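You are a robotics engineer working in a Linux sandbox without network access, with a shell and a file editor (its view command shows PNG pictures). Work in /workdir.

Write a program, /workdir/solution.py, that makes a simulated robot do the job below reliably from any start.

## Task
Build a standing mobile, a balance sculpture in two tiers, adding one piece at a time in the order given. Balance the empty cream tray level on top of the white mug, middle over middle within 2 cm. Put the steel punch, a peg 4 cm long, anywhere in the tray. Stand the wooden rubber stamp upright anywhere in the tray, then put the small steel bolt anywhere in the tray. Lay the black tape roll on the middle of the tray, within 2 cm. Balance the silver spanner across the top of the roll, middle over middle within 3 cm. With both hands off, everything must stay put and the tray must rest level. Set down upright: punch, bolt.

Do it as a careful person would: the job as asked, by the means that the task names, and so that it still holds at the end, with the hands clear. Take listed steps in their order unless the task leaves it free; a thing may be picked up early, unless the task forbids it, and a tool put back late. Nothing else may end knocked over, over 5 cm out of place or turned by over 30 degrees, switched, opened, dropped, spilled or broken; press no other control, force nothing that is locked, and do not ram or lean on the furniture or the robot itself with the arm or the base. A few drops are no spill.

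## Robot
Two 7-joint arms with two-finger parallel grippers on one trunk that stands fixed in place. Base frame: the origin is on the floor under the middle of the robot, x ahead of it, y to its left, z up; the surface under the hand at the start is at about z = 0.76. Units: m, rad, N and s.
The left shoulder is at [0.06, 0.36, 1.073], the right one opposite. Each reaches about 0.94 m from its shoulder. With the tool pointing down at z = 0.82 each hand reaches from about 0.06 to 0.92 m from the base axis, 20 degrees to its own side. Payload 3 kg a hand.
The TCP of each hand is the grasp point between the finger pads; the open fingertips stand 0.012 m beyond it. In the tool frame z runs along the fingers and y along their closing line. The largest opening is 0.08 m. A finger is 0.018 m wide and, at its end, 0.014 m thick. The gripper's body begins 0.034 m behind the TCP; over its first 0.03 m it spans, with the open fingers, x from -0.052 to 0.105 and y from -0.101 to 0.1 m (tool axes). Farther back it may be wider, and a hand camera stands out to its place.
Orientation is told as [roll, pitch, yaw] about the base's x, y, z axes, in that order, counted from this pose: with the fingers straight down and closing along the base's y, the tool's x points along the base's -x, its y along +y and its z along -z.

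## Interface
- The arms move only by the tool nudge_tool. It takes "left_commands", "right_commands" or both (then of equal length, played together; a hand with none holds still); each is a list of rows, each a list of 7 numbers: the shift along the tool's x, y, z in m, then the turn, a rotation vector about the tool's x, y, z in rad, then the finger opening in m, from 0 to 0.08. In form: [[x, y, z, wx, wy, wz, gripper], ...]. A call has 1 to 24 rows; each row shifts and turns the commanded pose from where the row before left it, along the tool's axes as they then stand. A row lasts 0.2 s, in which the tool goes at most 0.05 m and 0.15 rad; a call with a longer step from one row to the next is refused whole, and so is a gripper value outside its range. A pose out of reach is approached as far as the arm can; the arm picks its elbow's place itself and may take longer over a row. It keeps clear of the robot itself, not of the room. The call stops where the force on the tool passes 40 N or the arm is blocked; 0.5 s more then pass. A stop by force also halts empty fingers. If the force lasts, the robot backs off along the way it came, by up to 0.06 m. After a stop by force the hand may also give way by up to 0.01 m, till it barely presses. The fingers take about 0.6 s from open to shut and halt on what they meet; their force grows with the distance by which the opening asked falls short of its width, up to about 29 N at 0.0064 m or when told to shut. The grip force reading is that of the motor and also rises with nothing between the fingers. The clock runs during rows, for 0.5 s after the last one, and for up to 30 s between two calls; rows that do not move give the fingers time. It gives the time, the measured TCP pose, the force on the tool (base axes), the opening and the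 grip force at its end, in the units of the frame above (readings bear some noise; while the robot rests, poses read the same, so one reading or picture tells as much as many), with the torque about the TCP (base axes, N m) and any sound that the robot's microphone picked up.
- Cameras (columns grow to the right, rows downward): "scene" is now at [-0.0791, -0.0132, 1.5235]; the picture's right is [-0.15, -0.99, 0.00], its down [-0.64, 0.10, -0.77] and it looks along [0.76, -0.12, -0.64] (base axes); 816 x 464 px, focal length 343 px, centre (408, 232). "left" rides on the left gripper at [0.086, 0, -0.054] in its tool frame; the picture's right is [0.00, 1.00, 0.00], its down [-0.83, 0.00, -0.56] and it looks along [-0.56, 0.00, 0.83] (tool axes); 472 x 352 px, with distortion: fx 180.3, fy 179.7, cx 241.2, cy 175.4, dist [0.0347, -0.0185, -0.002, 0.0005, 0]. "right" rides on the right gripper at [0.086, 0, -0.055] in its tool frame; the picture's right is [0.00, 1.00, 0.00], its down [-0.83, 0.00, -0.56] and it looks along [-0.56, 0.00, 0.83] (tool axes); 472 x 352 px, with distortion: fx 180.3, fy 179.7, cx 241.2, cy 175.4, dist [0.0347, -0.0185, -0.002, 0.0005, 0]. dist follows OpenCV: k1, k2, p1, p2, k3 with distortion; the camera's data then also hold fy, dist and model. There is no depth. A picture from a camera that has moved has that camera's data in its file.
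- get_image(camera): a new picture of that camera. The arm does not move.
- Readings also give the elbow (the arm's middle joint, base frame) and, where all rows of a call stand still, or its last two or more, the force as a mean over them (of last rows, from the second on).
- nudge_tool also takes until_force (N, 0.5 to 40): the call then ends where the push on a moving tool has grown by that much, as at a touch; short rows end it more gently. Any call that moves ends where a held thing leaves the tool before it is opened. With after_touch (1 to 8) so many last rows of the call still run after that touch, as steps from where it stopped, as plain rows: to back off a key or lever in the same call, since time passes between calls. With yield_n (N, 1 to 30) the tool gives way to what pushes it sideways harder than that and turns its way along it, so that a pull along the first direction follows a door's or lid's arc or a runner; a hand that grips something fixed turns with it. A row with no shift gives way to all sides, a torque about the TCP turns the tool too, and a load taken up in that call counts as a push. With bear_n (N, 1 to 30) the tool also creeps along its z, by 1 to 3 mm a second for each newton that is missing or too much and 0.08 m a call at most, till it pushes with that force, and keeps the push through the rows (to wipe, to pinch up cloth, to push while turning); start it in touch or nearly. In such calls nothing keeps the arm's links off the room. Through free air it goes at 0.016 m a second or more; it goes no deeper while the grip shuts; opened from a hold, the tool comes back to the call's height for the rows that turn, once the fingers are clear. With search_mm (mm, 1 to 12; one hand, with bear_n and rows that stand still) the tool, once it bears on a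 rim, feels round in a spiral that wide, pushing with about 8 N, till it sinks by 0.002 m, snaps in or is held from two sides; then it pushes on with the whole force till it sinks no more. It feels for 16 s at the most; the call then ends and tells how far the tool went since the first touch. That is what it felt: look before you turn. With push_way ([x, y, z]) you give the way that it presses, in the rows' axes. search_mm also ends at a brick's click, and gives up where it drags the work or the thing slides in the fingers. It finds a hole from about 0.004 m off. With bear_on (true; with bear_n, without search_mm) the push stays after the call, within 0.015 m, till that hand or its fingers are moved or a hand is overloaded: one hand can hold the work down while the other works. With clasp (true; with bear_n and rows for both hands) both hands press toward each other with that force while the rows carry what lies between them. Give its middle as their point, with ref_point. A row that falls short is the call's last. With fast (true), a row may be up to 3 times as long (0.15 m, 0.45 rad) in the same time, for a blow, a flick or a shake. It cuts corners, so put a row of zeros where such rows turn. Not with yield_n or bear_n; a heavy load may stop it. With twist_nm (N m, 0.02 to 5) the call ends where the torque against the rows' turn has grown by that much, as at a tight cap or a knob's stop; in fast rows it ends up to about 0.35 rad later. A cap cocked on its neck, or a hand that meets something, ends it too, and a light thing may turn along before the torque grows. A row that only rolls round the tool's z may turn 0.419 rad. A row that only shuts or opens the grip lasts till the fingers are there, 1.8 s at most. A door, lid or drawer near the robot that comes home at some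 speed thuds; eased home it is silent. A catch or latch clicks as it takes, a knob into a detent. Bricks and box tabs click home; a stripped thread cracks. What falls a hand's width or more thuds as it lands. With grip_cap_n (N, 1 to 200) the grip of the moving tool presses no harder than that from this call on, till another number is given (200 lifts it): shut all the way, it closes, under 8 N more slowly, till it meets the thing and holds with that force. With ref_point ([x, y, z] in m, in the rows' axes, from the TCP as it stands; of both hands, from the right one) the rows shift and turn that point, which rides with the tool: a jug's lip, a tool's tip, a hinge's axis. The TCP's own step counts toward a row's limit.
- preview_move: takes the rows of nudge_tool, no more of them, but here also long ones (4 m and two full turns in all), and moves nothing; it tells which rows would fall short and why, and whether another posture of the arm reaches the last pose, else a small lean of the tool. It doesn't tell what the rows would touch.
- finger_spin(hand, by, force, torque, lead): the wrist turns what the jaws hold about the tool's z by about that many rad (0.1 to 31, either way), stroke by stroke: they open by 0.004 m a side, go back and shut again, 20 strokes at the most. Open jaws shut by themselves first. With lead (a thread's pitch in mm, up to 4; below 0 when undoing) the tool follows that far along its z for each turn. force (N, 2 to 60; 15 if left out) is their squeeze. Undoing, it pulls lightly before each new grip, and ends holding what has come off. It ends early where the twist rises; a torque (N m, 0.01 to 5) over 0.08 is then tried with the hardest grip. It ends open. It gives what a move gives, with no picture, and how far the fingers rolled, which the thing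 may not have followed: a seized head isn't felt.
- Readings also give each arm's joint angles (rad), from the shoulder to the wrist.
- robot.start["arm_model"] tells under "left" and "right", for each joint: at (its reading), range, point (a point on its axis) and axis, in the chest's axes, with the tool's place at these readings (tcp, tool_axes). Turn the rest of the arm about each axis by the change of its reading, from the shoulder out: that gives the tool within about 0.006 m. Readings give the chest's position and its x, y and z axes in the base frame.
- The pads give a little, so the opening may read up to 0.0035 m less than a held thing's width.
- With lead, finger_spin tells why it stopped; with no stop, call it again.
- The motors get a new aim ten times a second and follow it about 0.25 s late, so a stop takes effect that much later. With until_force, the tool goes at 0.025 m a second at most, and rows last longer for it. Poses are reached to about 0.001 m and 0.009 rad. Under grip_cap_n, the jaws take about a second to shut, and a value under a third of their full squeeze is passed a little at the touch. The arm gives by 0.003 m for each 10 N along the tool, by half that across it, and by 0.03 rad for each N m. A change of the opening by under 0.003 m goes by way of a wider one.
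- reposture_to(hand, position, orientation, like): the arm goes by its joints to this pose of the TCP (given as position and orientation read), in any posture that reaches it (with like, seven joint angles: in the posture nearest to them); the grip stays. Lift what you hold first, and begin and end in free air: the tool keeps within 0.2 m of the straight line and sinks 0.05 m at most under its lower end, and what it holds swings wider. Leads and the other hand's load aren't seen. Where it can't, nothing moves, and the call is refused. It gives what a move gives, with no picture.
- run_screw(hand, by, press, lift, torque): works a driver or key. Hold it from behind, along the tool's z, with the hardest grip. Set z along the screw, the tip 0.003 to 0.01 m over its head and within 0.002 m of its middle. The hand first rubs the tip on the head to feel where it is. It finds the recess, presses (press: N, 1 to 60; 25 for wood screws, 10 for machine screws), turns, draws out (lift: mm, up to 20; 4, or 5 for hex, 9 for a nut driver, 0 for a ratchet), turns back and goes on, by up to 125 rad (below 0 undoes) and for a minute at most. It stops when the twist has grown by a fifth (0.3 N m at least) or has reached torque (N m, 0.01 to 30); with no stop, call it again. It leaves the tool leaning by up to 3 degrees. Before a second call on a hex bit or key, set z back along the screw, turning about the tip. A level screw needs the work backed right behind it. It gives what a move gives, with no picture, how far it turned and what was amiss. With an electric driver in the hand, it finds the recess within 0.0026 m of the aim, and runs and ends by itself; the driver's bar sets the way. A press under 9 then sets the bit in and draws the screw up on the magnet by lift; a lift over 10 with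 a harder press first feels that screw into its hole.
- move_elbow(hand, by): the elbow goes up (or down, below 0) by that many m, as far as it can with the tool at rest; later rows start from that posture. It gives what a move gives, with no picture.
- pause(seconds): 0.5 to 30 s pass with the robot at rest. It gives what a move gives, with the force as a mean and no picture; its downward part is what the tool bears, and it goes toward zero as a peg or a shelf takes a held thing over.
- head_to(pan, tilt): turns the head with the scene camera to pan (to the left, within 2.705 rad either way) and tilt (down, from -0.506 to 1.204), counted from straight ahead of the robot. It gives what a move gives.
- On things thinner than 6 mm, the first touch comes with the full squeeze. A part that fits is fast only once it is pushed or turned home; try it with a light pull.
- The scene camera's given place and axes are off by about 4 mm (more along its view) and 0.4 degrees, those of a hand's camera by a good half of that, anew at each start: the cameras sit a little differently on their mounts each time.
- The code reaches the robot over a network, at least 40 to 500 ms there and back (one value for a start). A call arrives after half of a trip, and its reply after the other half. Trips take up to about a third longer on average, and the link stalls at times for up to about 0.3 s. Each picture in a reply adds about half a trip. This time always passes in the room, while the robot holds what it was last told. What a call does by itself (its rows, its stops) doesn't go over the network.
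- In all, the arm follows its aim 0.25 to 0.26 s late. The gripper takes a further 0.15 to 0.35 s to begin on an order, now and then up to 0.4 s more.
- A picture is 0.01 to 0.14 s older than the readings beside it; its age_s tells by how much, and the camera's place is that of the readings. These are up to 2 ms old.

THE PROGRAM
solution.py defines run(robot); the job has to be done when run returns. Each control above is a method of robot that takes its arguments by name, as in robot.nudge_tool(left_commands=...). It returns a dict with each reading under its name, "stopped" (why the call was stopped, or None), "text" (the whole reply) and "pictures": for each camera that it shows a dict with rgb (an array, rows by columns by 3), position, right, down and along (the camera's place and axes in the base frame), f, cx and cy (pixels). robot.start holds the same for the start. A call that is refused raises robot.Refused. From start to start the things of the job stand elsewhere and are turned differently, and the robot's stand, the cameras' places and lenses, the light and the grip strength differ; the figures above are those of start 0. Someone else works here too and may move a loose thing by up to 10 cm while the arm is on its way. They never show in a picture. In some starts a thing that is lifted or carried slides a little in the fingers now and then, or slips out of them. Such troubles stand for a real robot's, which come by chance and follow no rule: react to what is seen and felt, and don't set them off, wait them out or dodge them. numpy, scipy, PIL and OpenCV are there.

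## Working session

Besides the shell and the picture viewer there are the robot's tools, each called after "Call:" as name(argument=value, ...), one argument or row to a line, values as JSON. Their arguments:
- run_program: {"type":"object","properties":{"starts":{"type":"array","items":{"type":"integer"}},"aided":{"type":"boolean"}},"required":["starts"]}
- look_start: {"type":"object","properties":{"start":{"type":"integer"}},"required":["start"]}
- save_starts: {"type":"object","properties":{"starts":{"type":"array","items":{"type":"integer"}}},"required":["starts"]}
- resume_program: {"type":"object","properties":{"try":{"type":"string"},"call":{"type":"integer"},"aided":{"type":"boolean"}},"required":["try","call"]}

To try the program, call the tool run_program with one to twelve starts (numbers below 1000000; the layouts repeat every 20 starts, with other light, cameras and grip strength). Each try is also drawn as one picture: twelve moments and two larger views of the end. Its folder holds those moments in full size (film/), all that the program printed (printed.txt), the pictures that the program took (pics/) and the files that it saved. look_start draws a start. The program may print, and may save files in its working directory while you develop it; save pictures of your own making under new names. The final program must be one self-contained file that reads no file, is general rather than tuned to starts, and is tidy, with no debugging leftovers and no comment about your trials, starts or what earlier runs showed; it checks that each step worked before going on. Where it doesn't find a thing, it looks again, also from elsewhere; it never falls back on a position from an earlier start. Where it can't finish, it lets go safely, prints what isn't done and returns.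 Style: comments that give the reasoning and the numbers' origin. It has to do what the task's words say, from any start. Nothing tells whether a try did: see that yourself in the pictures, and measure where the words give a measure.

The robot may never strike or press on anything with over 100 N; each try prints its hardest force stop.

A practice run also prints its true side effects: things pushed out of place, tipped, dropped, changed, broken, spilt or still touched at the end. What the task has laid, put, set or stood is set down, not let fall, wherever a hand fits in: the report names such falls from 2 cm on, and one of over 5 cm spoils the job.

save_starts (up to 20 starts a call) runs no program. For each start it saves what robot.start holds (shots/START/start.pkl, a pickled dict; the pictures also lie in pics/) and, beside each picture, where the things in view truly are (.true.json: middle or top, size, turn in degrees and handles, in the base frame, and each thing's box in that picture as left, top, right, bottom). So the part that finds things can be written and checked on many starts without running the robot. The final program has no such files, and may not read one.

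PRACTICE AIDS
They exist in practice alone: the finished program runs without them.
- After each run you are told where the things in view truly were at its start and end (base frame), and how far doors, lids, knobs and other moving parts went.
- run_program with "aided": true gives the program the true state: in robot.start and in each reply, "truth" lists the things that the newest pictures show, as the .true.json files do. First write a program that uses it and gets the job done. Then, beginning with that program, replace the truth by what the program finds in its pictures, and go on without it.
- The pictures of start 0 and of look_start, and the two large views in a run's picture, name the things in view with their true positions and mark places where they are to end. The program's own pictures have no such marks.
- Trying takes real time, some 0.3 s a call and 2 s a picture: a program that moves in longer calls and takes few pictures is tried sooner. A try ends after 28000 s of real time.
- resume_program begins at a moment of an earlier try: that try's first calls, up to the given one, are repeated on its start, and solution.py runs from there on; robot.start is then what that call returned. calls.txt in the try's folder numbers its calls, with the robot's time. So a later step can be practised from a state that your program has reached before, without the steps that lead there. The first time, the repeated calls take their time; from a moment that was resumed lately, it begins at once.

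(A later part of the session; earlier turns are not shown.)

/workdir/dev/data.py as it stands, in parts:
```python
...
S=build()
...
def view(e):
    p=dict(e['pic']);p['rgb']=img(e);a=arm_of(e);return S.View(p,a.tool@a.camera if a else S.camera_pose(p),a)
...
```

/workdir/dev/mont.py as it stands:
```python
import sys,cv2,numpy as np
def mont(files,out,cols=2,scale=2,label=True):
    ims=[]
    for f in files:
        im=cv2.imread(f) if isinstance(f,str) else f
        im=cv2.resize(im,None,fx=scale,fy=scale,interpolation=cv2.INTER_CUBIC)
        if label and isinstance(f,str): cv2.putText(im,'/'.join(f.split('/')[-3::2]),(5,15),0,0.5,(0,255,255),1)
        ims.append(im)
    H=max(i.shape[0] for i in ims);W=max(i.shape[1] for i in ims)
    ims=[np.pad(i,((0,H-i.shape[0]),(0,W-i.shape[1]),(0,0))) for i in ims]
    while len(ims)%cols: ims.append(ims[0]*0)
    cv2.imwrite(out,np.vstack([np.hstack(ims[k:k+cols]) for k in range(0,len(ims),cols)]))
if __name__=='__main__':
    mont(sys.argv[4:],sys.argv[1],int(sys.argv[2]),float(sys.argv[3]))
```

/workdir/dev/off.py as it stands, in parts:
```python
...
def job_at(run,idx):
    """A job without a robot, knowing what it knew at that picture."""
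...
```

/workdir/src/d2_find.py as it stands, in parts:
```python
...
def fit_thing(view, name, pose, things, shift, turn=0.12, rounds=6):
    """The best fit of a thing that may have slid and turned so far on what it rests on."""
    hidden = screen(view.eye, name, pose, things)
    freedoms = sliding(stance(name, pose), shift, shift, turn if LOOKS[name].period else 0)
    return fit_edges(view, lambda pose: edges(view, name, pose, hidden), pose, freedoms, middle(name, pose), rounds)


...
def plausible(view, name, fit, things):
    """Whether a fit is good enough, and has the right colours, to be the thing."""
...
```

```bash
cd /workdir; sed -n 1,330p src/e_job.py
```

```text
# --------------------------------------------------------------------------------------
# The job: looking, handling, and deciding what comes next.
# --------------------------------------------------------------------------------------

# Wide views of the bench for a hand's camera, 0.36 m over it: (hand, distance from the
# shoulder, direction, pitch). Those at the first distance cover the ground between them.
WIDE_VIEWS = [(hand, radius, SIDE[hand] * (first + 0.7 * k), pitch)
              for radius, first, pitch in ((0.56, -0.5, 0.3), (0.66, -0.8, 0.1), (0.42, -0.9, 0.3))
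              for hand in HANDS for k in range(4)]
TOLERANCE = {"tray": 0.02, "roll": 0.02, "spanner": 0.03}       # middle over middle, from the task


class Workplace:
    """What the robot knows of the things, and how it finds out."""

    def __init__(self, robot):
        self.robot = robot
        self.arms = {hand: Arm(robot, hand) for hand in HANDS}
        self.bench = Bench()
        self.things = {}                # name: pose
        self.unsure = set()             # things to be looked for before the job goes on
        self.doubted = {}               # (name, kind of look): where it seemed to be gone from
        self.aim, self.mishaps = None, []       # as (hand, tool pose)
        self.begun = False
        self.look("scene")      # where the parked arms are going to hide the bench

    def space(self, things, *leaving_out, least=ENOUGH):
        return Space(neighbours(things, *leaving_out), self.bench, self.mishaps, least)

    def look(self, camera):
        picture, arm = self.robot.get_image(camera=camera)["pictures"][camera], self.arms.get(camera)
        view = View(picture, arm.tool @ arm.camera if arm else camera_pose(picture), arm)
        self.bench.add(view)
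        return view

    def travel(self, hand, aim):
        """Brings an empty hand to a pose, wide open, with the other arm out of its way."""
        self.park(other_hand(hand))
        if abs(self.arms[hand].joints[2]) > 1.4:        # half way to its stop
            self.park(hand)
        self.aim = hand, aim
        self.fly(self.arms[hand], aim)
        return self.arms[hand]

    def park(self, hand):
        """Beside the bench's middle and at shoulder height, an arm hides nothing from the head."""
        aim = tool_frame(SHOULDER[hand] + 0.45 * heading(SIDE[hand]), SIDE[hand])
        if apart(self.arms[hand].tool, aim) > 0.03:
            self.fly(self.arms[hand], aim)
            self.arms[hand].unwind()

    def fly(self, arm, aim):
        tools = route(arm, aim, self.things, self.bench)
        arm.rise_to(tools[0, 2, 3], 0.02)
        arm.opening = WIDE_OPEN
        arm.follow(tools, 0.045)
        if arm.tool[2, 3] > aim[2, 3] + 0.004:
            arm.go(aim)

    def wide_view(self, hand, radius, azimuth, pitch):
        self.travel(hand, tool_frame(SHOULDER[hand] + radius * heading(azimuth) - 0.03 * UP, azimuth, pitch))
        return self.look(hand)

    def head_view(self):
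        for hand in HANDS:
            self.park(hand)
        return self.look("scene")

    def wide_views(self):
        """The wide views that have bench in their middle, as the robot may stand aslant to it."""
        from_edge = self.bench.room(~self.bench.top)
        return [(hand, radius, azimuth, pitch) for hand, radius, azimuth, pitch in WIDE_VIEWS
                if self.bench.at(from_edge, SHOULDER[hand] + (radius + 0.05) * heading(azimuth)) > 0.06]

    def looks_around(self, near):
        """Ever new views of the bench, beginning with those nearest to a pose."""
        def distance(wide):
            return 0 if near is None else np.linalg.norm(SHOULDER[wide[0]] + wide[1] * heading(wide[2]) - near[:3, 3])
        for k, wide in enumerate(sorted(self.wide_views()[::-1], key=distance)):
            if k == 2:
                yield self.head_view()
            yield self.wide_view(*wide)

    def known(self):
        """The things that can be relied on to hide or to carry others."""
        return without(self.things, *(self.unsure - {"mug", "tray"}))

    def identify(self, views, name, rests):
        """Whether close views show the thing near where it was expected; its pose is then kept."""
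        lead, things = self.things[name], self.known()
        if name == "tray" and fallen(lead):
            fit = fit_leaning(views[-1], [lead])
        else:
            shift = 0.03 if name in ("tray", "roll") else 0.016
            spot = middle(name, lead)
            poses = [pose for view in views for pose in poses_near(view, name, spot, things, shift, rests)]
            if name == "spanner" and name in self.unsure and tray_is_up(things) and apart(lead, things["tray"]) < 0.2:
                poses += lodged_poses(views, things, spot)
            fit = best_fit(views, name, poses + [lead], things)
        if not plausible(views[-1], name, fit, things):
            return False
        self.things[name] = with_handle(views[-1], fit.pose, things) if name == "mug" else fit.pose
        return True

    def close_view(self, name, z, avoid):
        """A look at a thing from the height z, away from the given camera places, or None."""
        for hand, tool, eye in vantages(name, self.things, z, self.space(self.things), self.arms):
            if all(np.linalg.norm((other - eye)[:2]) > 0.09 for other in avoid):
                return self.look(self.travel(hand, tool).hand)
        return None

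    def confirm(self, view, name, rests):
        """Whether a close view shows the thing. From one side, a standing peg looks just like
        one that lies along the line of sight, and a slanting spanner much like a level one
        at another height, so these take a second view."""
        if not self.identify([view], name, rests):
            return False
        if len(rests) == 1 or not (name in PEGS or (name == "spanner" and raised(name, self.things[name]))):
            return True
        low, high = extent(name, self.things[name])
        second = self.close_view(name, low + 0.06 if name in PEGS else high + 0.11, [view.eye])
        return not second or self.identify([view, second], name, rests)

    def region(self, name):
        """Where to look for a thing: on the bench and in reach. The corners of other steel
        things look much like a peg, so that is not sought where the bench is crowded."""
        reach = np.min([np.linalg.norm((Bench.GRID - SHOULDER[hand])[..., :2], axis=2) for hand in HANDS], 0)
        crowding = ndimage.uniform_filter(self.bench.clutter().astype(float), 15)
        return self.bench.top & (reach < 0.92) & ((crowding < 0.2) | (name not in PEGS))

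    def find(self, name, views=(), rests=None):
        """Follows up leads, the last known place first, until a close look shows the thing.
        A lead is tried from three sides at most; without leads, the bench is viewed anew."""
        rests, last = rests or RESTS[name], self.things.get(name)
        leads, tried = [] if last is None else [(9.0, last), (0.5, last), (0.0, last)], []
        wider, others, known = self.looks_around(last), without(self.things, name), without(self.known(), name)
        while len(tried) < 16:
            fits = [fit for view in views for fit in search(view, name, known, self.region(name), rests)]
            # Views that agree on a place add their weight to it.
            leads += [(0.5 + sum(merit(other) for other in fits if apart(other.pose, fit.pose) < 0.025) + merit(fit), fit.pose)
                      for fit in fits]
            if not leads:
                views = list(itertools.islice(wider, 1))
                if not views:
                    break
                continue
            leads.sort(key=lambda lead: lead[0])
            lead, views = leads.pop()[1], []
            eyes = [eye for pose, eye in tried if apart(pose, lead) < 0.02]
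            if len(eyes) < 3:
                self.unsure.add(name)
                self.things[name] = lead
                view = self.close_view(name, hover_height(name, lead), eyes)
                if view and self.confirm(view, name, rests):
                    self.unsure.discard(name)
                    self.bench.bare |= self.bench.covered_by({name: self.things[name]})
                    return
                if view:
                    views, tried = [view], tried + [(lead, view.eye)]
                self.things = others | ({} if last is None else {name: last})
        raise Impasse(name, "can't be found")

    def survey(self):
        """Finds what has no known place. The large things come first: their outlines then
        can't be taken for small ones. Before the robot has touched any, they all stand upright."""
        views = [self.head_view()]
        views += [self.wide_view(*wide) for wide in self.wide_views() if wide[1] == WIDE_VIEWS[0][1]]
        for name in LOOKS:
            if name not in self.things:
                self.find(name, views, RESTS[name] if self.begun else RESTS[name][:1])

    def doubt(self, name, look):
        """A thing seems gone in this kind of look; tells whether it is to be searched for. If
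        that was done before and it was found just there, it is only hard to see."""
        place = middle(name, self.things[name])
        if np.linalg.norm(self.doubted.get((name, look), np.inf) - place) < 0.008:
            return False
        self.doubted[name, look] = place
        self.unsure.add(name)
        return True

    def review(self, view, *leaving_out):
        """The things that a hand's view shows in passing to be where they were. Such a view is
        too slanting to improve on their poses."""
        seen = set()
        for name, pose in without(self.things, *leaving_out).items():
            if np.linalg.norm(pose[:3, 3] - view.eye) < 0.3:
                fit = fit_thing(view, name, pose, self.things, 0.008)
                if plausible(view, name, fit, self.things):
                    seen.add(name)
                elif fit.seen > 0.6 and fit.score < 0.65 * LOOKS[name].least:
                    self.doubt(name, "in passing")
        return seen

    def glance(self, *names):
        """Whether the head, with both arms away, sees these things where they should be. Its
        camera's error, up to 17 mm on the bench, is measured on the first and allowed for."""
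        first, view = self.things[names[0]], self.head_view()
        error = (fit_thing(view, names[0], first, self.things, 0.02).pose - first)[:3, 3]
        things = {name: shifted(pose, error) for name, pose in self.things.items()}
        return all(fit_thing(view, name, things[name], things, 0.008).score > 0.7 * LOOKS[name].least for name in names)


class Handler(Workplace):
    """Takes things, carries them and sets them down."""

    def sight(self, arm, name, tolerance, light=0.85):
        """Makes sure that a thing under the hand, and its neighbours, are where they were.
        light: the share of the usual score that is asked for in the hand's shade."""
        view, pose = self.look(arm.hand), self.things[name]
        fit = fit_thing(view, name, pose, self.things, 0.002 if name == "tray" and fallen(pose) else 0.008)
        clear = fit.score > light * LOOKS[name].least
        if not (clear and apart(fit.pose, pose) < tolerance) and self.doubt(name, "under the hand"):
            raise Trouble(f"the {name} isn't where it was")
        self.review(view, name)
        if self.unsure:
            raise Trouble(f"something near the {name} isn't where it was")
        return fit.pose if clear else pose

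    def take(self, name, move):
        """Closes in on a thing in three stages, with a look at each: someone may move it."""
        hold, pick, self.begun = move.hold, move.pick, True
        arm = self.travel(move.hand, at_height(pick, hover_height(name, self.things[name])))
        for last_stage in (False, True):
            self.things[name] = self.sight(arm, name, 0.004 if last_stage else 0.008)
            pick = min(grasps(name, self.things[name], hold, pitch_of(pick)), default=pick,
                       key=lambda tool: np.abs(tool - pick)[:3].sum() + 10 * apart(tool, pick))
            arm.opening = hold.width + hold.play
            if hand_clearance(pick, arm.opening, obstacle_points(neighbours(self.things, name))) < SCANT / 2:
                raise Trouble(f"there is less room round the {name} than it seemed")
            if not last_stage:
                arm.settle(at_height(pick, extent(name, self.things[name])[1] + 0.027), 0.025)
            elif name == "spanner" and spanner_on_roll(self.things):
                # Away from the hole, the fingertips meet the roll's top; they close just clear of it.
                arm.settle(shifted(pick, 0.005 * UP), 0.01, until_force=1.0)
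                if arm.feel_down(pick[2, 3], 0.0005, 1.0):
                    arm.go(shifted(arm.tool, 0.0005 * UP))
            else:
                arm.settle(pick, 0.01, until_force=1.0 if raised(name, self.things[name]) else 5.0)
        self.sight(arm, name, 0.007, light=0.65)
        arm.set_fingers(0.0)
        if arm.empty() or abs(arm.gap - hold.width) > 0.004:
            arm.set_fingers(hold.width + hold.play)
            raise Blocked(f"the fingers didn't close on the {name} as they should")
        arm.load, arm.held = name, inverse(arm.tool) @ self.things[name]
        arm.rise_to(arm.tool[2, 3] + LIFT[name], 0.01)
        if tray_is_up(self.things) and not raised(name, self.things[name]):
            self.draw_out(arm)
        return arm

    def draw_out(self, arm):
        """A load that reaches under the tray's edge is moved out from there before it goes up."""
        tray = self.things["tray"]
        way, points = unit((arm.tool - tray)[:3, 3] * [1, 1, 0]), transform(arm.tool @ arm.held, RIMS[arm.load])
        length = next(length for length in np.arange(0, 1, 0.01) if not over_or_under(tray, points + length * way, 0.015).any())
        if length:
            arm.go(shifted(arm.tool, length * way), 0.01, until_force=5.0)

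    def check_hold(self, arm, regrip):
        """Looks how the load hangs. With regrip, a hold that has lost much is given up. Of
        the tray the camera sees only the wall in the fingers, which tells nothing."""
        name, view = arm.load, self.look(arm.hand)
        expected = arm.tool @ arm.held
        pose = self.things[name] = expected if name == "tray" else fit_held(view, name, expected, arm.tool)
        arm.held = inverse(arm.tool) @ pose
        if regrip and (expected[2, 3] - pose[2, 3] > 0.006 or pose[:3, 2] @ expected[:3, 2] < np.cos(0.12)):
            raise Trouble(f"the {name} has slid in the fingers")
        return view

    def check_mug(self, arm):
        """The held tray hides the mug from its own hand and from the head, so the free arm looks
        in under it, from its own side. So flat a view places the mug to about 12 mm."""
        mug = self.things["mug"]
        tools = [tool_frame(mug[:3, 3] - 0.33 * heading(yaw) + 0.22 * UP, yaw, -0.55)
                 for yaw in -SIDE[arm.hand] * np.array([1.0, 1.3, 1.6, 1.9])]
        scores = self.space(self.things).rate(arm.hand, tools, WIDE_OPEN)
        if not np.isfinite(scores.max()):
            return
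        self.fly(arm, tools[np.argmax(scores)])
        view = self.look(arm.hand)
        self.park(arm.hand)
        # It is within 0.1 m, and the tray has to keep clear of it on the way down.
        poses = [pose for shift in (0.012, 0.1) for pose in poses_near(view, "mug", mug[:3, 3], self.things, shift, RESTS["mug"])]
        fit = best_fit([view], "mug", poses, self.things)
        if (fit.score < 0.3 or apart(fit.pose, mug) > 0.017) and self.doubt("mug", "from the side"):
            self.things["mug"] = fit.pose

    def carry(self, arm, goals, like=None, regrip=False):
        """Brings the load over the best of goals() and gives the tool pose that sets it down."""
        name = arm.load
        self.check_hold(arm, regrip)
        for _ in range(4):
            best = best_place(name, arm.hand, arm.held, arm.gap, goals(), self.space(self.things, name), like)
            if not best:
                raise Trouble(f"there is no room for the {name} as it is held")
            place = like = best[1]
            self.aim = arm.hand, place
            if apart(place, arm.tool) < 0.008 and np.linalg.norm(turn_between(place, arm.tool)) < 0.12:
                return place
            tools = route(arm, place, without(self.things, name), self.bench)
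            arm.rise_to(tools[0, 2, 3], 0.02)
            upward = raised(name, place @ arm.held)
            top = int(np.argmax(tools[:, 2, 3] > tools[-1, 2, 3] - 0.002))
            if upward and name != "tray" and top < 50:      # a last look before it passes over the sculpture
                arm.follow(tools[:top + 1], 0.025)
                self.check_hold(arm, regrip)
                tools = tools[top:]
            arm.follow(tools, 0.025)
            self.review(self.check_hold(arm, False), name, *(without(self.things, *STEPS) if upward else self.things))
            if upward and name == "tray":
                self.check_mug(self.arms[other_hand(arm.hand)])
            if upward and self.unsure:
                raise Trouble(f"what should carry the {name} isn't as it was")
        raise Trouble(f"the {name} doesn't come to rest over its place")

    def set_down(self, arm, place):
        """Lowers the load till it is felt to touch, lets go, and looks at the result. Gives
        the names of the things that this look confirms."""
        name, z = arm.load, place[2, 3]
        slack = 0.02 if name == "tray" else 0.008       # by which a slide may have gone unseen
        arm.settle(shifted(place, (slack + 0.004) * UP), 0.012)
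        # A first touch that comes too early may be noise; a real one comes again at once.
        touched = arm.feel_down(z - 0.01) and (arm.tool[2, 3] < z + 0.004 or arm.feel_down(z - 0.01))
        if not touched or (raised(name, place @ arm.held) and arm.tool[2, 3] > z + slack):
            arm.rise_to(z + 0.025, 0.01)
            raise Blocked(f"the {name} didn't touch down where it should")
        self.let_go(arm)
        view, expected = self.look(arm.hand), self.things[name]
        if (not self.identify([view], name, RESTS[name]) or apart(self.things[name], expected) > 0.005
                or self.things[name][:3, 2] @ expected[:3, 2] < 0.9):
```

```bash
cd /workdir; sed -n 331,640p src/e_job.py; cat src/x_aided.py src/y_inject.py
```

```text
            self.unsure.add(name)
        return self.review(view, name) | {name}

    def come_down(self, arm):
        """Notes that the load now rests on what is under it."""
        name, pose = arm.load, arm.tool @ arm.held
        place = middle(name, pose)
        place[2] = level_under(name, place, without(self.things, name))
        arm.load, self.things[name] = None, frame(place, yaw_of(stance(name, pose))) @ rest_of(name, pose)

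    def let_go(self, arm):
        name = arm.load
        self.come_down(arm)
        arm.set_fingers(arm.gap + LET_GO)
        arm.rise_to(extent(name, self.things[name])[1] + 0.03, 0.01)
        arm.opening = WIDE_OPEN
        arm.rise_to(hover_height(name, self.things[name]))

    def transfer(self, name, move, goals):
        arm = self.take(name, move)
        return self.set_down(arm, self.carry(arm, goals, move.place, regrip=True))

    def put_down(self, arm):
        """Frees a hand: its load goes on the nearest free part of the bench, upright if it can."""
        name, pose = arm.load, arm.tool @ arm.held
        others, rest = without(self.things, name), rest_of(name, pose)
        for rest in [rest] if name == "spanner" else [np.eye(4), rest]:
            goals = free_spots(name, rest, pose[:3, 3], [[arm.hand]], [others], self.bench)[:60]
            if best_place(name, arm.hand, arm.held, arm.gap, goals, self.space(others)):
                return self.set_down(arm, self.carry(arm, lambda: goals))
        raise Impasse(name, "has no place to be put down")

    def topple(self, name):
        """Tips the spanner off its edge, or a peg off its tip, with the shut fingers and toward
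        where there is room. The fingertips pass just over the spanner's middle line, and so
        over all of it once it is flat; on a peg they meet the top 5 mm."""
        pose, space, options = self.things[name], self.space(self.things, name, least=SCANT), []
        low, high = extent(name, pose)
        spot = middle(name, pose) + (0.026 if name == "spanner" else high - low + 0.007) * UP
        ways = [pose[:3, 2], -pose[:3, 2]] if name == "spanner" else [heading(yaw) for yaw in TURNS[::2]]
        for hand, way, yaw in itertools.product(HANDS, ways, TURNS[::6]):
            tools = [tool_frame(spot + way * length, np.arctan2(way[1], way[0]) + yaw) for length in (-0.028, 0.004)]
            landing = np.linalg.norm(space.points[:, :2] - (spot + 0.04 * way)[:2], axis=1)[space.points[:, 2] > low + 0.005]
            options.append((space.rate(hand, tools, 0.0).min() + 0.3 * landing.min(initial=0.1), hand, *tools))
        score, hand, start, end = max(options, key=lambda option: option[0])
        if not np.isfinite(score):
            raise Impasse(name, "stands the wrong way up where no hand gets at it")
        arm = self.travel(hand, at_height(start, hover_height(name, pose)))
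        self.sight(arm, name, 0.006)
        arm.opening = 0.0
        arm.go(shifted(start, 0.03 * UP))
        arm.go(start, 0.01, until_force=1.0)
        self.unsure.add(name)
        arm.go(end, 0.005, until_force=1.0)


class Job(Handler):
    """Decides each step from where the things are, so it goes on from any mishap."""

    def __init__(self, robot):
        super().__init__(robot)
        self.laid = {}          # name: where the hand set it down in the sculpture
        self.tray_plan = None   # the pose that the tray is going to have on the mug
        self.stuck = set()      # things in the sculpture that no hand gets at
        self.buried = None      # a piece for which the sculpture is being taken down
        self.taken_down = self.checked = False

    def in_place(self, name):
        """Whether a thing is as the task wants it and was set down there by the hand: what fell
        into place is lifted and set down properly. Half of the task's tolerance is kept in
        reserve, or 3 mm of it where the thing can't be corrected."""
        if name not in self.laid or name in self.unsure:
            return False
        pose, base = self.things[name], self.things[{"tray": "mug", "spanner": "roll"}.get(name, "tray")]
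        if not upright(name, pose) or not raised(name, pose):
            return False
        if name in TOLERANCE:
            return apart(pose, base) < (TOLERANCE[name] - 0.003 if name in self.stuck else TOLERANCE[name] / 2)
        # A small piece that has been nudged may stay, as long as it leaves the roll its place.
        nudge = np.linalg.norm(middle(name, pose) - self.laid[name])
        from_middle = np.linalg.norm(transform(inverse(base) @ pose, RIMS[name])[:, :2], axis=1).min()
        return nudge < 0.01 or (nudge < 0.04 and (from_middle > 0.062 or "roll" in self.laid))

    def to_do(self):
        return list(itertools.dropwhile(self.in_place, STEPS))

    def future(self, name):
        """The things as they will stand when it is this one's turn."""
        things = dict(self.things)
        for earlier in STEPS[:STEPS.index(name)]:
            if not raised(earlier, things[earlier]):
                planned = earlier == "tray" and self.tray_plan is not None
                things[earlier] = self.tray_plan if planned else goals_of(earlier, things)[0].pose
        return things

    def move_aside(self, name):
        """Moves a thing to a free spot from which it can go straight into the sculpture. A
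        fallen one is stood up or, if that can't be done where it lies, laid where it can."""
        pose, later = self.things[name], self.future(name)
        if on_edge(name, pose) or not (upright(name, pose) or fallen(pose)):
            return self.topple(name)
        now, then, goals = self.space(self.things, name), self.space(later, name), goals_of(name, later)
        tools = np.array([shifted(tool, 0.1 * UP) for goal in goals for tool in grasps(name, goal.pose, HOLDS[name], 0.0)])
        givers = [hand for hand in HANDS if arm_posture(hand, tools)[0].any()]

        def onward(goal):
            if fallen(goal.pose):
                return direct_move(name, goal.pose, [Goal(frame(middle(name, goal.pose)), True)], now, RIGHTING)
            return direct_move(name, goal.pose, goals, then, UPRIGHT)
        rest, pitches = rest_of(name, pose), UPRIGHT + LEANING
        ways = [(np.eye(4), picks(name, pose, now, RIGHTING))] if fallen(pose) and name != "spanner" else []
        ways += [(rest, picks(name, pose, now, pitches)),
                 (rest, picks(name, pose, self.space(self.things, name, least=SCANT), pitches, makeshift_holds(name, pose)))]
        for rest, options in ways:
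            hands = [{hand for _, hand, _, _ in options}, HANDS if fallen(rest) else givers]
            obstacles, found = [without(self.things, name), without(later, name)], []
            for goal in free_spots(name, rest, pose[:3, 3], hands, obstacles, self.bench)[:200]:
                first = best_move(name, pose, options[:24], [goal], now)
                second = first and onward(goal)
                if second:
                    found.append((min(first.score, second.score) + 0.3 * (first.score + second.score), first, goal))
                if len(found) == 8:
                    break
            if found:
                _, move, goal = max(found, key=lambda entry: entry[0])
                self.laid.pop(name, None)
                return self.transfer(name, move, lambda: [goal])
        raise Impasse(name, "can't be moved from where it is")

    def move_one_aside(self, names):
        """Moves the first of these things that can be moved; tells whether there was one."""
        for name in names:
            try:
                self.move_aside(name)
                return True
            except Impasse:
                continue
        return False

    def overshadowed(self, name):
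        """Whether the tray, once on the mug, will be in the way of a hand that takes this piece."""
        later = self.future(name)
        return apart(later[name], later["mug"]) < 0.27 and not any(
            score > 0.012 for score, *_ in picks(name, later[name], self.space(later, name), UPRIGHT))

    def in_the_way(self, name):
        """The fewest loose pieces, nearest first, that have to go before a hand gets at a thing."""
        pose = self.things[name]
        near = sorted((other for other in PIECES if other != name and not raised(other, self.things[other])),
                      key=lambda other: apart(self.things[other], pose))
        for count in range(len(near) + 1):
            if picks(name, pose, self.space(self.things, name, *near[:count]), UPRIGHT + LEANING):
                return near[:count]
        return []

    def add(self, name):
        """One move toward having this thing in the sculpture. That is entered with upright
        fingers only; what they can't take where it stands is first moved to where they can."""
        pose, space = self.things[name], self.space(self.things, name)
        move = upright(name, pose) and direct_move(name, pose, goals_of(name, self.things), space, UPRIGHT)
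        if not move:
            if not self.move_one_aside([name]) and not self.move_one_aside(self.in_the_way(name)):
                raise Impasse(name, "can't be moved from where it is")
            return
        if name == "tray":
            self.tray_plan = move.place @ inverse(move.pick) @ pose
            if self.move_one_aside(filter(self.overshadowed, PIECES)):
                return
            if not raised(name, pose) and not self.glance("mug") and self.doubt("mug", "from the head"):
                return
        self.laid.pop(name, None)
        arm = self.take(name, move)
        place = self.carry(arm, lambda: goals_of(name, self.things), move.place, regrip=True)
        self.laid[name] = middle(name, place @ arm.held)
        seen = self.set_down(arm, place)
        if name == PIECES[-1]:
            self.unsure |= set(STEPS) - seen

    def dig_out(self, name):
        """Takes the sculpture down, a piece at a time, until a thing under it or in it can be moved."""
        standing = [other for other in STEPS if other != name and raised(other, self.things[other])]
        try:
            if name in self.unsure:
                self.find(name)
            self.move_aside(name)
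            self.buried = None
        except Impasse:
            if not standing:
                raise
            unsure = self.unsure & {name}       # put off, or no other thing could be taken
            self.unsure -= unsure
            try:
                self.move_aside(standing[-1])
            finally:
                self.unsure |= unsure

    def step(self):
        """Does the next thing that is needed; tells whether the job is done."""
        for arm in self.arms.values():
            if arm.load:
                self.put_down(arm)
        if "tray" in self.unsure:
            self.find("tray")
        if "tray" in self.things and (fallen(self.things["tray"]) or not raised("tray", self.things["tray"])):
            # What was up on a tray that has come down may be anywhere now.
            self.things = {name: pose for name, pose in self.things.items() if name == "tray" or not raised(name, pose)}
            self.unsure &= set(self.things)
            self.laid.clear()
            if fallen(self.things["tray"]):
                self.unsure.clear()
                self.move_aside("tray")
                self.unsure |= set(self.things)
        if len(self.things) < len(SHAPES):
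            self.survey()
        for name in LOOKS:
            if name == "mug" and raised("tray", self.things["tray"]):
                self.unsure.discard(name)       # it is where the tray is
            if name in self.unsure and name != self.buried:
                self.find(name)
        if self.buried:
            self.dig_out(self.buried)
            return False
        to_do = self.to_do()
        if not to_do:
            if self.checked or self.glance("tray", "stamp", "roll", "spanner"):
                return True
            self.checked, self.unsure = True, set(STEPS)
            return False
        # The order is part of the task: what is in the tray before its turn comes out again.
        early = [name for name in to_do[1:] if extent(name, self.things[name])[0] > BENCH_Z + 0.002]
        if early:
            self.move_aside(early[-1])
        elif not self.move_one_aside(name for name in to_do[1:] if not upright(name, self.things[name])):
            self.add(to_do[0])
        return False

    def note(self, trouble):
        """After a fall or a knock, nothing near the hand can be taken for granted."""
        if not isinstance(trouble, (Dropped, Blocked)) or self.aim is None:
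            return
        arm = self.arms[self.aim[0]]
        if isinstance(trouble, Dropped):
            self.unsure.add(arm.load)
            if arm.tool[2, 3] > self.aim[1][2, 3] + 0.015:      # from lower down, it is as good as set down
                self.laid.pop(arm.load, None)
            self.come_down(arm)
        else:
            self.mishaps.append(self.aim)
        self.unsure |= {name for name, pose in self.things.items() if apart(pose, arm.tool) < 0.13}
        if "tray" in self.things and apart(self.things["tray"], arm.tool) < 0.17:
            self.unsure |= {name for name in STEPS if name in self.things and raised(name, self.things[name])}

    def way_out(self, name):
        """What no hand gets at in the sculpture may do as it is. If not, or if a piece has got
        under the tray's edge, it is worth taking the sculpture down for, once."""
        if len(self.things) < len(SHAPES):
            return False
        pose, tray = self.things[name], self.things["tray"]
        if raised(name, pose) and name not in self.stuck | self.unsure:
            self.stuck.add(name)
            self.laid[name] = middle(name, pose)
            if self.in_place(name):
                return True
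            del self.laid[name]
        if self.taken_down or name not in PIECES or not raised("tray", tray) or apart(pose, tray) > 0.25:
            return False
        self.buried, self.taken_down = name, True
        return True

    def work(self):
        """A job without mishaps takes about ten steps, and each mishap two or three more."""
        for _ in range(60):
            try:
                if self.step():
                    return
            except Impasse as impasse:
                print(f"Stuck: {impasse}.")
                if not self.way_out(impasse.name):
                    return
            except Trouble as trouble:
                print(f"Looking again: {trouble}.")
                self.note(trouble)

    def withdraw(self):
        """Leaves both hands empty and clear, whatever has happened."""
        for hand, arm in self.arms.items():
            for _ in range(3):
                try:
                    if arm.load:
                        arm.feel_down(BENCH_Z, 0.002)
                        self.let_go(arm)
                    self.park(hand)
                    break
                except Dropped:
                    self.come_down(arm)
                except Trouble:
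                    continue


def run(robot):
    job = Job(robot)
    try:
        job.work()
    finally:
        job.withdraw()
    left = job.to_do()
    print(f"Not done: {', '.join(left)}." if left else "The mobile stands.")


import pickle, io, contextlib, time, traceback, sys
TRUE_NAMES={'sample tray':'tray','mug':'mug','spare punch':'punch','rubber stamp':'stamp','cover bolt':'bolt','duct tape':'roll','spanner':'spanner'}
def true_poses(truth):
    out={}
    for t in truth or []:
        if 'centre' not in t or t['name'] not in TRUE_NAMES: continue
        n=TRUE_NAMES[t['name']];yaw=np.radians(t['yaw']);c=np.array(t['centre'])
        c[2]-=t['size'][2]/2
        if n=='spanner': c[2]+=0.0005
        if abs(c[2]-0.76)<0.0011: c[2]=0.76
        if n=='mug': c-=0.019*heading(yaw)
        if n=='tray': yaw+=np.pi/2
        if n=='bolt': yaw+=np.pi/6
        out[n]=(frame(c,yaw),t['tilt'])
    return out
class Tap:
    """Records pictures with truth."""
    def __init__(s,robot):
        s.robot=robot;s.start=robot.start;s.Refused=robot.Refused;s.log=[];s.last=robot.start;s.tag='start';s.n=0;s.job=None;s.truth={};s.hook=None
        for c,p in robot.start['pictures'].items(): s.keep(c,p,robot.start)
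    def keep(s,c,p,r):
        s.log.append(dict(cam=c,tag=s.tag,n=s.n,things=dict(s.job.things) if s.job else {},pic={k:(v if k!='rgb' else cv2.imencode('.png',np.asarray(v))[1]) for k,v in p.items()},truth=r.get('truth'),read={k:v for k,v in s.last.items() if k not in('pictures','truth','text')}))
    def __getattr__(s,name):
        f=getattr(s.robot,name)
        def call(**kw):
            if s.hook and name=='nudge_tool':
                r=s.hook(s,f,kw)
            else: r=f(**kw)
            s.n+=1
            if 'time' in r: s.last=r
            if name=='get_image':
                fr=sys._getframe(1);names=[]
                while fr and len(names)<4:
                    if fr.f_code.co_name not in('w','<listcomp>','look','step','work'): names.append(fr.f_code.co_name+(':'+fr.f_locals['name'] if isinstance(fr.f_locals.get('name'),str) and not names else ''))
                    fr=fr.f_back
                s.tag=' '.join(names[:2])
            for c,p in (r.get('pictures') or {}).items(): s.keep(c,p,r)
            extra=[l for l in r['text'].split('\n') if l.startswith(('heard','stopped')) and 'as much as was asked' not in l]
            if name!='get_image' and extra: print('   [%d] %s'%(s.n,[l[:70] for l in extra]))
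            if r.get('truth'): s.truth.update(true_poses(r['truth']));s.raw=r['truth']
            return r
        return call
    def save(s): pickle.dump(s.log,open('log.pkl','wb'))
def traced(cls):
    def err(job,n):
        T=job.robot.truth
        if n not in T or n not in job.things: return ''
        p=job.things[n];t,tilt=T[n];c=transform(p,RIMS[n][:,2].max()/2*UP);tc=t[:3,3]+RIMS[n][:,2].max()/2*UP
        return 'at %s tilt %.0f | err %s true tilt %s'%(np.round(middle(n,p),3),np.degrees(tilt_of(p)),np.round((c-tc)*1000),tilt)
    def wrap_(m):
        f=getattr(cls,m)
        def w(self,*a,**k):
            n=a[0] if isinstance(a[0],str) else a[0].load
            i0=len(self.robot.log)
            if m=='take': print('[%d] take %s %s score %.3f pick %s yaw %.0f pitch %.2f -> %s yaw %.0f pitch %.2f'%(self.robot.n,n,a[1].hand,a[1].score,np.round(a[1].pick[:3,3],3),np.degrees(yaw_of(a[1].pick)),pitch_of(a[1].pick),np.round(a[1].place[:3,3],3),np.degrees(yaw_of(a[1].place)),pitch_of(a[1].place)))
            if m in('topple','put_down'): print('[%d] %s %s'%(self.robot.n,m,n))
            if m=='let_go': print('   let go, %.1f mm over plan, gap %.4f'%((a[0].tool[2,3]-self.aim[1][2,3])*1000,a[0].gap))
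            r=f(self,*a,**k)
            if m in('find','set_down'): print('[%d] %s %s pics %d-%d %s%s'%(self.robot.n,m,n,i0,len(self.robot.log)-1,err(self,n),' unsure %s'%self.unsure if self.unsure and m!='find' else ''))
            return r
        setattr(cls,m,w)
    for m in ('find','take','set_down','topple','put_down','let_go'): wrap_(m)
    g=cls.note
    def note(self,t):
        a=self.arms[self.aim[0]];print('   [%d] pic %d hand at %s'%(self.robot.n,len(self.robot.log)-1,np.round(a.tool[:3,3],3)));g(self,t)
    cls.note=note
def dev_run(robot,hook=None,before=None):
    traced(Job)
    tap,buf=Tap(robot),io.StringIO();tap.hook=hook
    try:
        with contextlib.redirect_stdout(buf):
            job=tap.job=Job(tap)
            try:
                if before: before(job)
                job.work()
            except Exception: print('CRASH',traceback.format_exc())
            job.withdraw();print('LEFT',job.to_do(),'cpu %.0f'%time.process_time())
    finally:
        tap.save();open('log.txt','w').write(buf.getvalue())
        print('\n'.join(l[:80] for l in buf.getvalue().split('\n') if l.startswith(('Stuck','CRASH','LEFT')))[-300:],'troubles',buf.getvalue().count('Looking'))
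run=dev_run


def inject_run(robot,chance=0.5,most=6,names=STEPS,where='any',tip=0.0):
    rng=np.random.default_rng(int(np.asarray(robot.start['pictures']['scene']['rgb']).sum()))
    st=dict(load=None,left=None,count=0,done=set())
    def hook(tap,f,kw):
        hand='left' if 'left_commands' in kw else 'right';arm=tap.job.arms[hand];key=hand+'_commands';rows=kw[key]
        if arm.load is None or rows[0][6]>0: st['load']=None;return f(**kw)
        if st['load'] is None:
            st['load']=arm.load;st['left']=None
            if arm.load in names and arm.load not in st['done'] and st['count']<most and rng.random()<chance:
                st['left']=int(rng.integers(*{'any':(5,60),'early':(5,35),'late':(30,65)}[where]))
        if st['left'] is None or 'until_force' in kw or st['left']>len(rows):
            if st['left'] is not None: st['left']-=len(rows)
            return f(**kw)
        k=max(st['left'],1);st['left']=None;st['count']+=1;st['done'].add(arm.load)
        if rng.random()<tip and arm.load in PIECES[:3] and apart(arm.tool,tap.job.things['mug'])>0.24:
            a=rng.uniform(0,2*np.pi);w=[0.13*np.cos(a)*0.6,0.13*np.sin(a),0];n=6
            f(**{key:[[0,0,-0.01,0,0,0,0]]*2+[[0,0,0,*w,0]]*n})
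            f(**{key:[[0]*6+[arm.gap+0.015]]*2});r=f(**{key:[[0,0,0,*(-np.array(w)).tolist(),0]]*n})
            print('INJECT tipped',arm.load,'at',np.round(r[hand+'_position'],3))
            return dict(r,stopped='the held thing left the tool')
        rows=[list(r) for r in rows[:k+3]]
        for r in rows[k-1:]: r[6]=arm.gap+0.01
        f(**{key:rows});r=f(**{key:[[0]*7]*2})
        print('INJECT',arm.load,'at',np.round(r[hand+'_position'],3))
        return dict(r,stopped='the held thing left the tool')
    dev_run(robot,hook)


def stress_run(robot,names,zone=(0.02,0.13),rounds=4,salt=0):
    """Drops the named pieces at a random distance from the mug, again and again."""
    rng=np.random.default_rng(salt+int(np.asarray(robot.start['pictures']['scene']['rgb']).sum()))
    st={}
    def arm_next():
        st['name']=names[int(rng.integers(len(names)))];st['at']=rng.uniform(*zone)+(0.03 if st['name']=='roll' else 0.05 if st['name']=='tray' else 0)
    arm_next()
    def hook(tap,f,kw):
        hand='left' if 'left_commands' in kw else 'right';job=tap.job;arm=job.arms[hand];key=hand+'_commands';rows=kw[key]
        if arm.load is None or arm.load!=st['name'] or rows[0][6]>0 or job.aim[1][2,3]<0.86 or apart(arm.tool@arm.held,job.things['mug'])<st['at']-0.01: return f(**kw)
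        p=arm.tool.copy()
        for k,r in enumerate(rows):
            d=frame(r[:3]);d[:3,:3]=Rotation.from_rotvec(r[3:6]).as_matrix();p=p@d
            if apart(p@arm.held,job.things['mug'])<st['at']: break
        else: return f(**kw)
        st['name']=None
        f(**{key:rows[:k+1]});f(**{key:[[0]*6+[arm.gap+0.008]]*2});r=f(**{key:[[0]*7]*2})
        print('INJECT',arm.load,'%.3f from the mug'%apart(p@arm.held,job.things['mug']),'z %.3f'%extent(arm.load,p@arm.held)[0]);st['show']=1
        return dict(r,stopped='the held thing left the tool')
    plain=Job.work;note=Job.note
    def noted(job,t):
        note(job,t)
        if st.pop('show',0):
            job.robot.truth.clear();job.robot.get_image(camera='scene');m=job.things['mug'][:3,3]
            print('STATE',' '.join('%s%s/%s'%(n,np.round((p[:3,3]-m)*1000).astype(int),t) for n,(p,t) in job.robot.truth.items() if t>3 or n in names or p[2,3]>0.8 and n=='tray'))
    def work(job):
        for k in range(rounds):
            plain(job)
            print('ROUND',k,'left',job.to_do())
            if job.to_do() or k==rounds-1: return
            arm_next();job.checked=job.taken_down=False;job.stuck.clear();job.mishaps.clear();name=st['name'];st['name']=None
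            for n in STEPS[STEPS.index(name):][::-1]:
                for _ in range(5):
                    try:
                        for a in job.arms.values():
                            if a.load: job.put_down(a)
                        for u in [u for u in STEPS if u in job.unsure]: job.find(u)
                        if raised(n,job.things[n]): job.move_aside(n)
                        break
                    except Trouble as t: print('Looking again (reset):',t);job.note(t)
            st['name']=name
    Job.work=work;Job.note=noted
    dev_run(robot,hook)
```

```bash
cd /workdir; cat dev/off.py dev/lg.sh dev/st.py dev/ed.py dev/lo2.py; ls runs | tail -20; cat dev/pb2.py
```

```text
from data import *
np.set_printoptions(precision=3,suppress=True,linewidth=150)
class Stop(Exception): pass
def job_at(run,idx):
    """A job without a robot, knowing what it knew at that picture."""
    L=load(run)
    class R: pass
    r=R();r.start=dict(L[0]['read'],pictures={e['cam']:pic(e) for e in L[:3]})
    r.get_image=lambda camera: r.start;job=S.Job(r)
    for e in L[3:idx+1]:
        if e['cam']!='scene' or True: job.bench.add(view(e))
    for a in job.arms.values(): a.read(L[idx]['read'])
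    job.things=dict(L[idx]['things']);job.L=L
    def transfer(name,move,goals): print('transfer',name,move.hand,round(move.score,3),move.pick[:3,3],np.degrees(S.yaw_of(move.pick)).round(),round(S.pitch_of(move.pick),2),'->',move.place[:3,3],np.degrees(S.yaw_of(move.place)).round(),round(S.pitch_of(move.place),2))
    job.transfer=transfer
    return job
#!/bin/bash
# lg.sh RUN...: the short log
for r in "$@"; do echo "== $r"; grep -v "^\[[0-9]\{1,2\}\] find .* tt 0$" /workdir/runs/$r/log.txt | grep -v "let go\|^   \[[0-9]*\] \['stopped in row [0-9]* ([a-z]* hand): the held" | sed -e 's/  */ /g; s/\[ /[/g; s/ \]/]/g; s/ pitch -\?0.00//g; s/score //; s/ true tilt/ tt/; s/Looking again: /! /; s/-0\. /0 /g; s/\. / /g; s/\.\]/]/' | cut -c1-${W:-150}; done
import glob,re,collections,os
tot=collections.Counter();takes=collections.Counter();rows=[];n=0
for f in sorted(glob.glob('/workdir/runs/*/log.txt')):
    L=open(f).read().split('\n');run=f.split('/')[-2];n+=1;last=None
    for i,l in enumerate(L):
        m=re.match(r'\[(\d+)\] take (\w+) .*pick \[(.*?)\].*-> \[(.*?)\]',l)
        if m: takes[m[2]]+=1;last=m
        m=re.search(r'the (\w+) slipped out',l)
        if m and not any('INJECT' in x for x in L[max(i-3,0):i]):
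            h=re.search(r'\[(\d+)\].*hand at \[(.*?)\]',L[i+1])
            if h and last:
                import numpy as np
                p=np.array(h[2].split(),float);a=np.array(last[3].split(),float);b=np.array(last[4].split(),float)
                rows.append((m[1],run,int(h[1])-int(last[1]),np.linalg.norm((p-a)[:2]),np.linalg.norm((p-b)[:2]),p[2],b[2]))
print(n,takes)
for r in sorted(rows): print('%s %s calls %d from %.2f to %.2f z %.3f/%.3f'%r)
def sub(path,a,b,n=1):
    s=open('/workdir/src/'+path+'.py').read();assert s.count(a)>=1,(path,a);assert n==0 or s.count(a)==n,(path,a,s.count(a));open('/workdir/src/'+path+'.py','w').write(s.replace(a,b))
def span(path,a,b,new):
    """replaces from a up to (not including) b"""
    s=open('/workdir/src/'+path+'.py').read();assert s.count(a)==1,(path,a,s.count(a));i=s.index(a);j=s.index(b,i+1);open('/workdir/src/'+path+'.py','w').write(s[:i]+new+s[j:])
G,V,F,A,P,J='a_geometry','d_view','d2_find','b_arm','c_plan','e_job'
from off import *
import time
ims=[]
for a in sys.argv[1:]:
    run,idx=a.split(':');idx=[int(i) for i in idx.split(',')]
    job=job_at(run,idx[0]);L=job.L;V=[view(L[i]) for i in idx];job.unsure={'spanner'};K=job.known()
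    k=max(i for i,e in enumerate(L[:idx[0]]) if e['tag'].startswith('noted'));t=[t for t in L[k]['truth'] if t['name']=='spanner'][0];c=np.array(t['centre']);t0=time.time()
    P=S.lodged_poses(V,K,c);f=S.best_fit(V,'spanner',P,K);p=f.pose
    print(a,'%.0f s'%(time.time()-t0),'err',np.round((S.transform(p,0.0042*S.UP)-c)*1000),'tilt',round(np.degrees(S.tilt_of(p))),t['tilt'],'elev',round(np.degrees(np.arcsin(p[2,0]))),'score %.2f seen %.2f'%f[:2],S.plausible(V[-1],'spanner',f,K))
    for v in V:
        pts,d,ok=S.edges(v,'spanner',p,S.screen(v.eye,'spanner',p,K))
        ims.append(crop(v,S.lattice(c-0.06,c+0.06,0.06),300,0,over=[((0,0,255),v.project(pts[ok])),((255,0,0),v.project(pts[~ok]))]))
mont(ims,'/workdir/view/m.png',5,1.0)
015_start51
015_start56
015_start76
016_start40
016_start42
016_start45
016_start46
016_start47
016_start50
017_start40
017_start42
017_start45
017_start46
017_start47
017_start50
018_start40
018_start45
018_start46
018_start47
018_start50
from data import *
import sys,time
# two-view peg posture benchmark; pairs of near views of an unmoved peg from different sides
rng=np.random.default_rng(0);rows=[];t0=time.time()
for run in RUNS:
  if run<'009': continue
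  L=load(run)
  for name in S.PEGS:
    prev=[]
    for i,e in enumerate(L):
      if e['tag'].split(' ')[0] in ('inspect:'+name,'close_view:'+name,'set_down:'+name,'sight:'+name) and name in e['things'] and name in truth(e):
        T,tilt=truth(e)[name];th=e['things'];c=T[:3,3]+S.RIMS[name][:,2].max()/2*S.UP
        if np.linalg.norm(S.middle(name,th[name])[:2]-c[:2])>0.012: continue
        v=view(e)
        if v.eye[2]-c[2]<0.085: continue
        prev=[p for p in prev if np.linalg.norm(p[1]-c)<0.001]
        for w,_,j in prev[::-1]:
          if np.linalg.norm((w.eye-v.eye)[:2])>0.09:
            spot=S.middle(name,th[name])+np.r_[rng.uniform(-.005,.005,2),0]
            f=S.best_fit([w,v],name,[p for u in (w,v) for p in S.poses_near(u,name,spot,th,0.016,S.RESTS[name])],th)
            ok=abs(np.degrees(S.tilt_of(f.pose))-tilt)<25;d=np.linalg.norm(S.middle(name,f.pose)[:2]-c[:2])
            rows.append((ok and d<0.004 and S.plausible(v,name,f,th)))
            if not rows[-1] or tilt>20: print(rows[-1],run,j,i,e['tag'],'true',tilt,'got %.0f d %.0f score %.2f'%(np.degrees(S.tilt_of(f.pose)),d*1000,f.score),'raised' if spot[2]>0.8 else '')
            break
        prev.append((v,c,i))
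print(sum(rows),len(rows),time.time()-t0)
```

```bash
cd /workdir/dev; export OMP_NUM_THREADS=1; python st.py; cat data.py; timeout 500 python pb2.py 2>&1 | tail -25
```

```text
52 Counter({'bolt': 141, 'stamp': 140, 'tray': 93, 'punch': 67, 'spanner': 67, 'roll': 48})
bolt 010_start19 calls 9 from 0.00 to 0.00 z 0.803/0.781
bolt 010_start19 calls 9 from 0.00 to 0.00 z 0.803/0.781
bolt 012_start3 calls 12 from 0.00 to 0.22 z 0.911/0.773
bolt 015_start41 calls 13 from 0.13 to 0.00 z 0.805/0.781
bolt 015_start76 calls 15 from 0.08 to 0.04 z 0.801/0.781
punch 012_start3 calls 12 from 0.06 to 0.25 z 0.926/0.887
punch 015_start56 calls 11 from 0.00 to 0.33 z 0.816/0.887
punch 015_start76 calls 15 from 0.08 to 0.09 z 0.916/0.887
roll 010_start27 calls 10 from 0.11 to 0.07 z 0.826/0.794
roll 017_start46 calls 16 from 0.00 to 0.27 z 0.880/0.893
roll 017_start46 calls 16 from 0.14 to 0.16 z 0.933/0.893
spanner 010_start23 calls 20 from 0.30 to 0.00 z 0.930/0.917
spanner 013_start6 calls 11 from 0.00 to 0.42 z 0.791/0.917
spanner 013_start9 calls 16 from 0.22 to 0.16 z 0.929/0.917
spanner 015_start56 calls 17 from 0.49 to 0.02 z 0.947/0.917
spanner 016_start46 calls 11 from 0.13 to 0.30 z 0.823/0.917
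spanner 016_start47 calls 13 from 0.14 to 0.29 z 0.795/0.917
spanner 018_start47 calls 13 from 0.18 to 0.26 z 0.833/0.917
stamp 010_start19 calls 11 from 0.00 to 0.27 z 0.847/0.914
stamp 010_start19 calls 14 from 0.35 to 0.22 z 0.907/0.914
tray 010_start24 calls 15 from 0.00 to 0.44 z 0.861/0.874
tray 015_start41 calls 12 from 0.00 to 0.28 z 0.861/0.874
import sys,pickle,cv2,glob,os,numpy as np
sys.path.insert(0,'/workdir/dev')
from mont import mont
import types
def build(parts=('a_geometry','d_view','d2_find','b_arm','c_plan','e_job','x_aided')):
    m=types.ModuleType('S');src=''.join(open(f'/workdir/src/{p}.py').read() for p in parts)
    open('/tmp/S_build.py','w').write(src);exec(compile(src,'/tmp/S_build.py','exec'),m.__dict__);return m
S=build()
RUNS=sorted(os.path.basename(os.path.dirname(p)) for p in glob.glob('/workdir/runs/*/log.pkl'))
def pic(e): return dict(e['pic'],rgb=img(e))
def load(run,mount=True):
    L=pickle.load(open(f'/workdir/runs/{run}/log.pkl','rb'))
    for cam in ('left','right') if mount else ():
        e=[e for e in L if e['cam']==cam][0];m=S.camera_on_hand(pic(e),arm_of(e))
        for e in L:
            if e['cam']==cam: e['mount']=m
    return L
def img(e): return cv2.imdecode(e['pic']['rgb'],1)
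class A: pass
def arm_of(e):
    if e['cam']=='scene': return None
    a=A();h=e['cam'];r=e['read'];ro,pi,ya=r[h+'_orientation']
    a.tool=S.frame(r[h+'_position'],ya,pi,ro)@S.FINGERS_DOWN;a.gap=r[h+'_finger_gap'];a.hand=h;a.camera=e.get('mount');return a
def view(e):
    p=dict(e['pic']);p['rgb']=img(e);a=arm_of(e);return S.View(p,a.tool@a.camera if a else S.camera_pose(p),a)
def truth(e): return S.true_poses(e['truth'])
def crop(v,pts,size=300,margin=8,over=None,gain=1.0):
    px=v.project(pts);px=px[px[:,0]>-900];lo=px.min(0)-margin;hi=px.max(0)+margin;c=(lo+hi)/2;h=(hi-lo).max()/2;k=size/(2*h)
    M=np.array([[k,0,size/2-k*c[0]],[0,k,size/2-k*c[1]]])
    im=cv2.warpAffine(np.clip(v.rgb[:,:,::-1]*gain,0,255).astype(np.uint8),M,(size,size),flags=cv2.INTER_CUBIC)
    for col,q in (over or []):
        for x,y in q@M[:,:2].T+M[:,2]: cv2.circle(im,(int(round(x*4)),int(round(y*4))),4,col,-1,cv2.LINE_AA,2)
    return im
```

```bash
cd /workdir; ./build.sh src/x_aided.py; cd dev; export OMP_NUM_THREADS=1; cat > smoke.py <<'E'
from off import *
import time
for run,idx in (('018_start45',30),('018_start47',25)):
    t=time.time();job=job_at(run,idx);print(run,list(job.things),job.L[idx]['tag'])
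    for k in (idx,idx-1,idx-2):
        v=view(job.L[k])
        for n in job.things:
            f=S.fit_thing(v,n,job.things[n],job.things,0.008)
            if f.seen>0.3: print(k,n,'%.2f %.2f'%f[:2],S.plausible(v,n,f,job.things),end='; ')
    print(time.time()-t)
E
timeout 200 python smoke.py; (timeout 1500 python -u pb2.py > /tmp/pb2.txt 2>&1 &)
```

```text
018_start45 ['tray', 'mug', 'roll', 'stamp', 'spanner', 'punch', 'bolt'] set_down:punch add
30 tray 0.73 1.00 True; 30 mug 0.00 0.60 False; 30 roll 0.73 0.56 True; 30 stamp 0.68 1.00 True; 30 spanner 0.71 0.37 True; 30 punch 0.59 1.00 True; 30 bolt 0.47 1.00 True; 29 tray 0.66 0.78 True; 29 mug -0.02 0.31 False; 29 roll 0.76 0.54 True; 29 stamp 0.70 0.89 True; 29 punch 0.15 0.95 False; 28 tray 0.53 0.41 False; 28 mug 0.10 0.34 False; 28 roll 0.78 1.00 True; 28 stamp 0.64 1.00 True; 28 spanner 0.70 0.43 True; 28 punch 0.06 0.94 False; 28 bolt 0.46 1.00 True; 3.5248100757598877
018_start47 ['tray', 'mug', 'roll', 'stamp', 'spanner', 'punch', 'bolt'] sight:punch take
25 stamp 0.67 0.49 True; 25 punch 0.70 1.00 True; 24 roll 0.60 0.98 True; 24 stamp 0.66 1.00 True; 24 spanner 0.78 0.46 True; 24 punch 0.62 1.00 True; 23 tray 0.82 1.00 True; 23 mug 0.02 0.63 False; 23 roll 0.64 0.37 False; 2.973799467086792
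```

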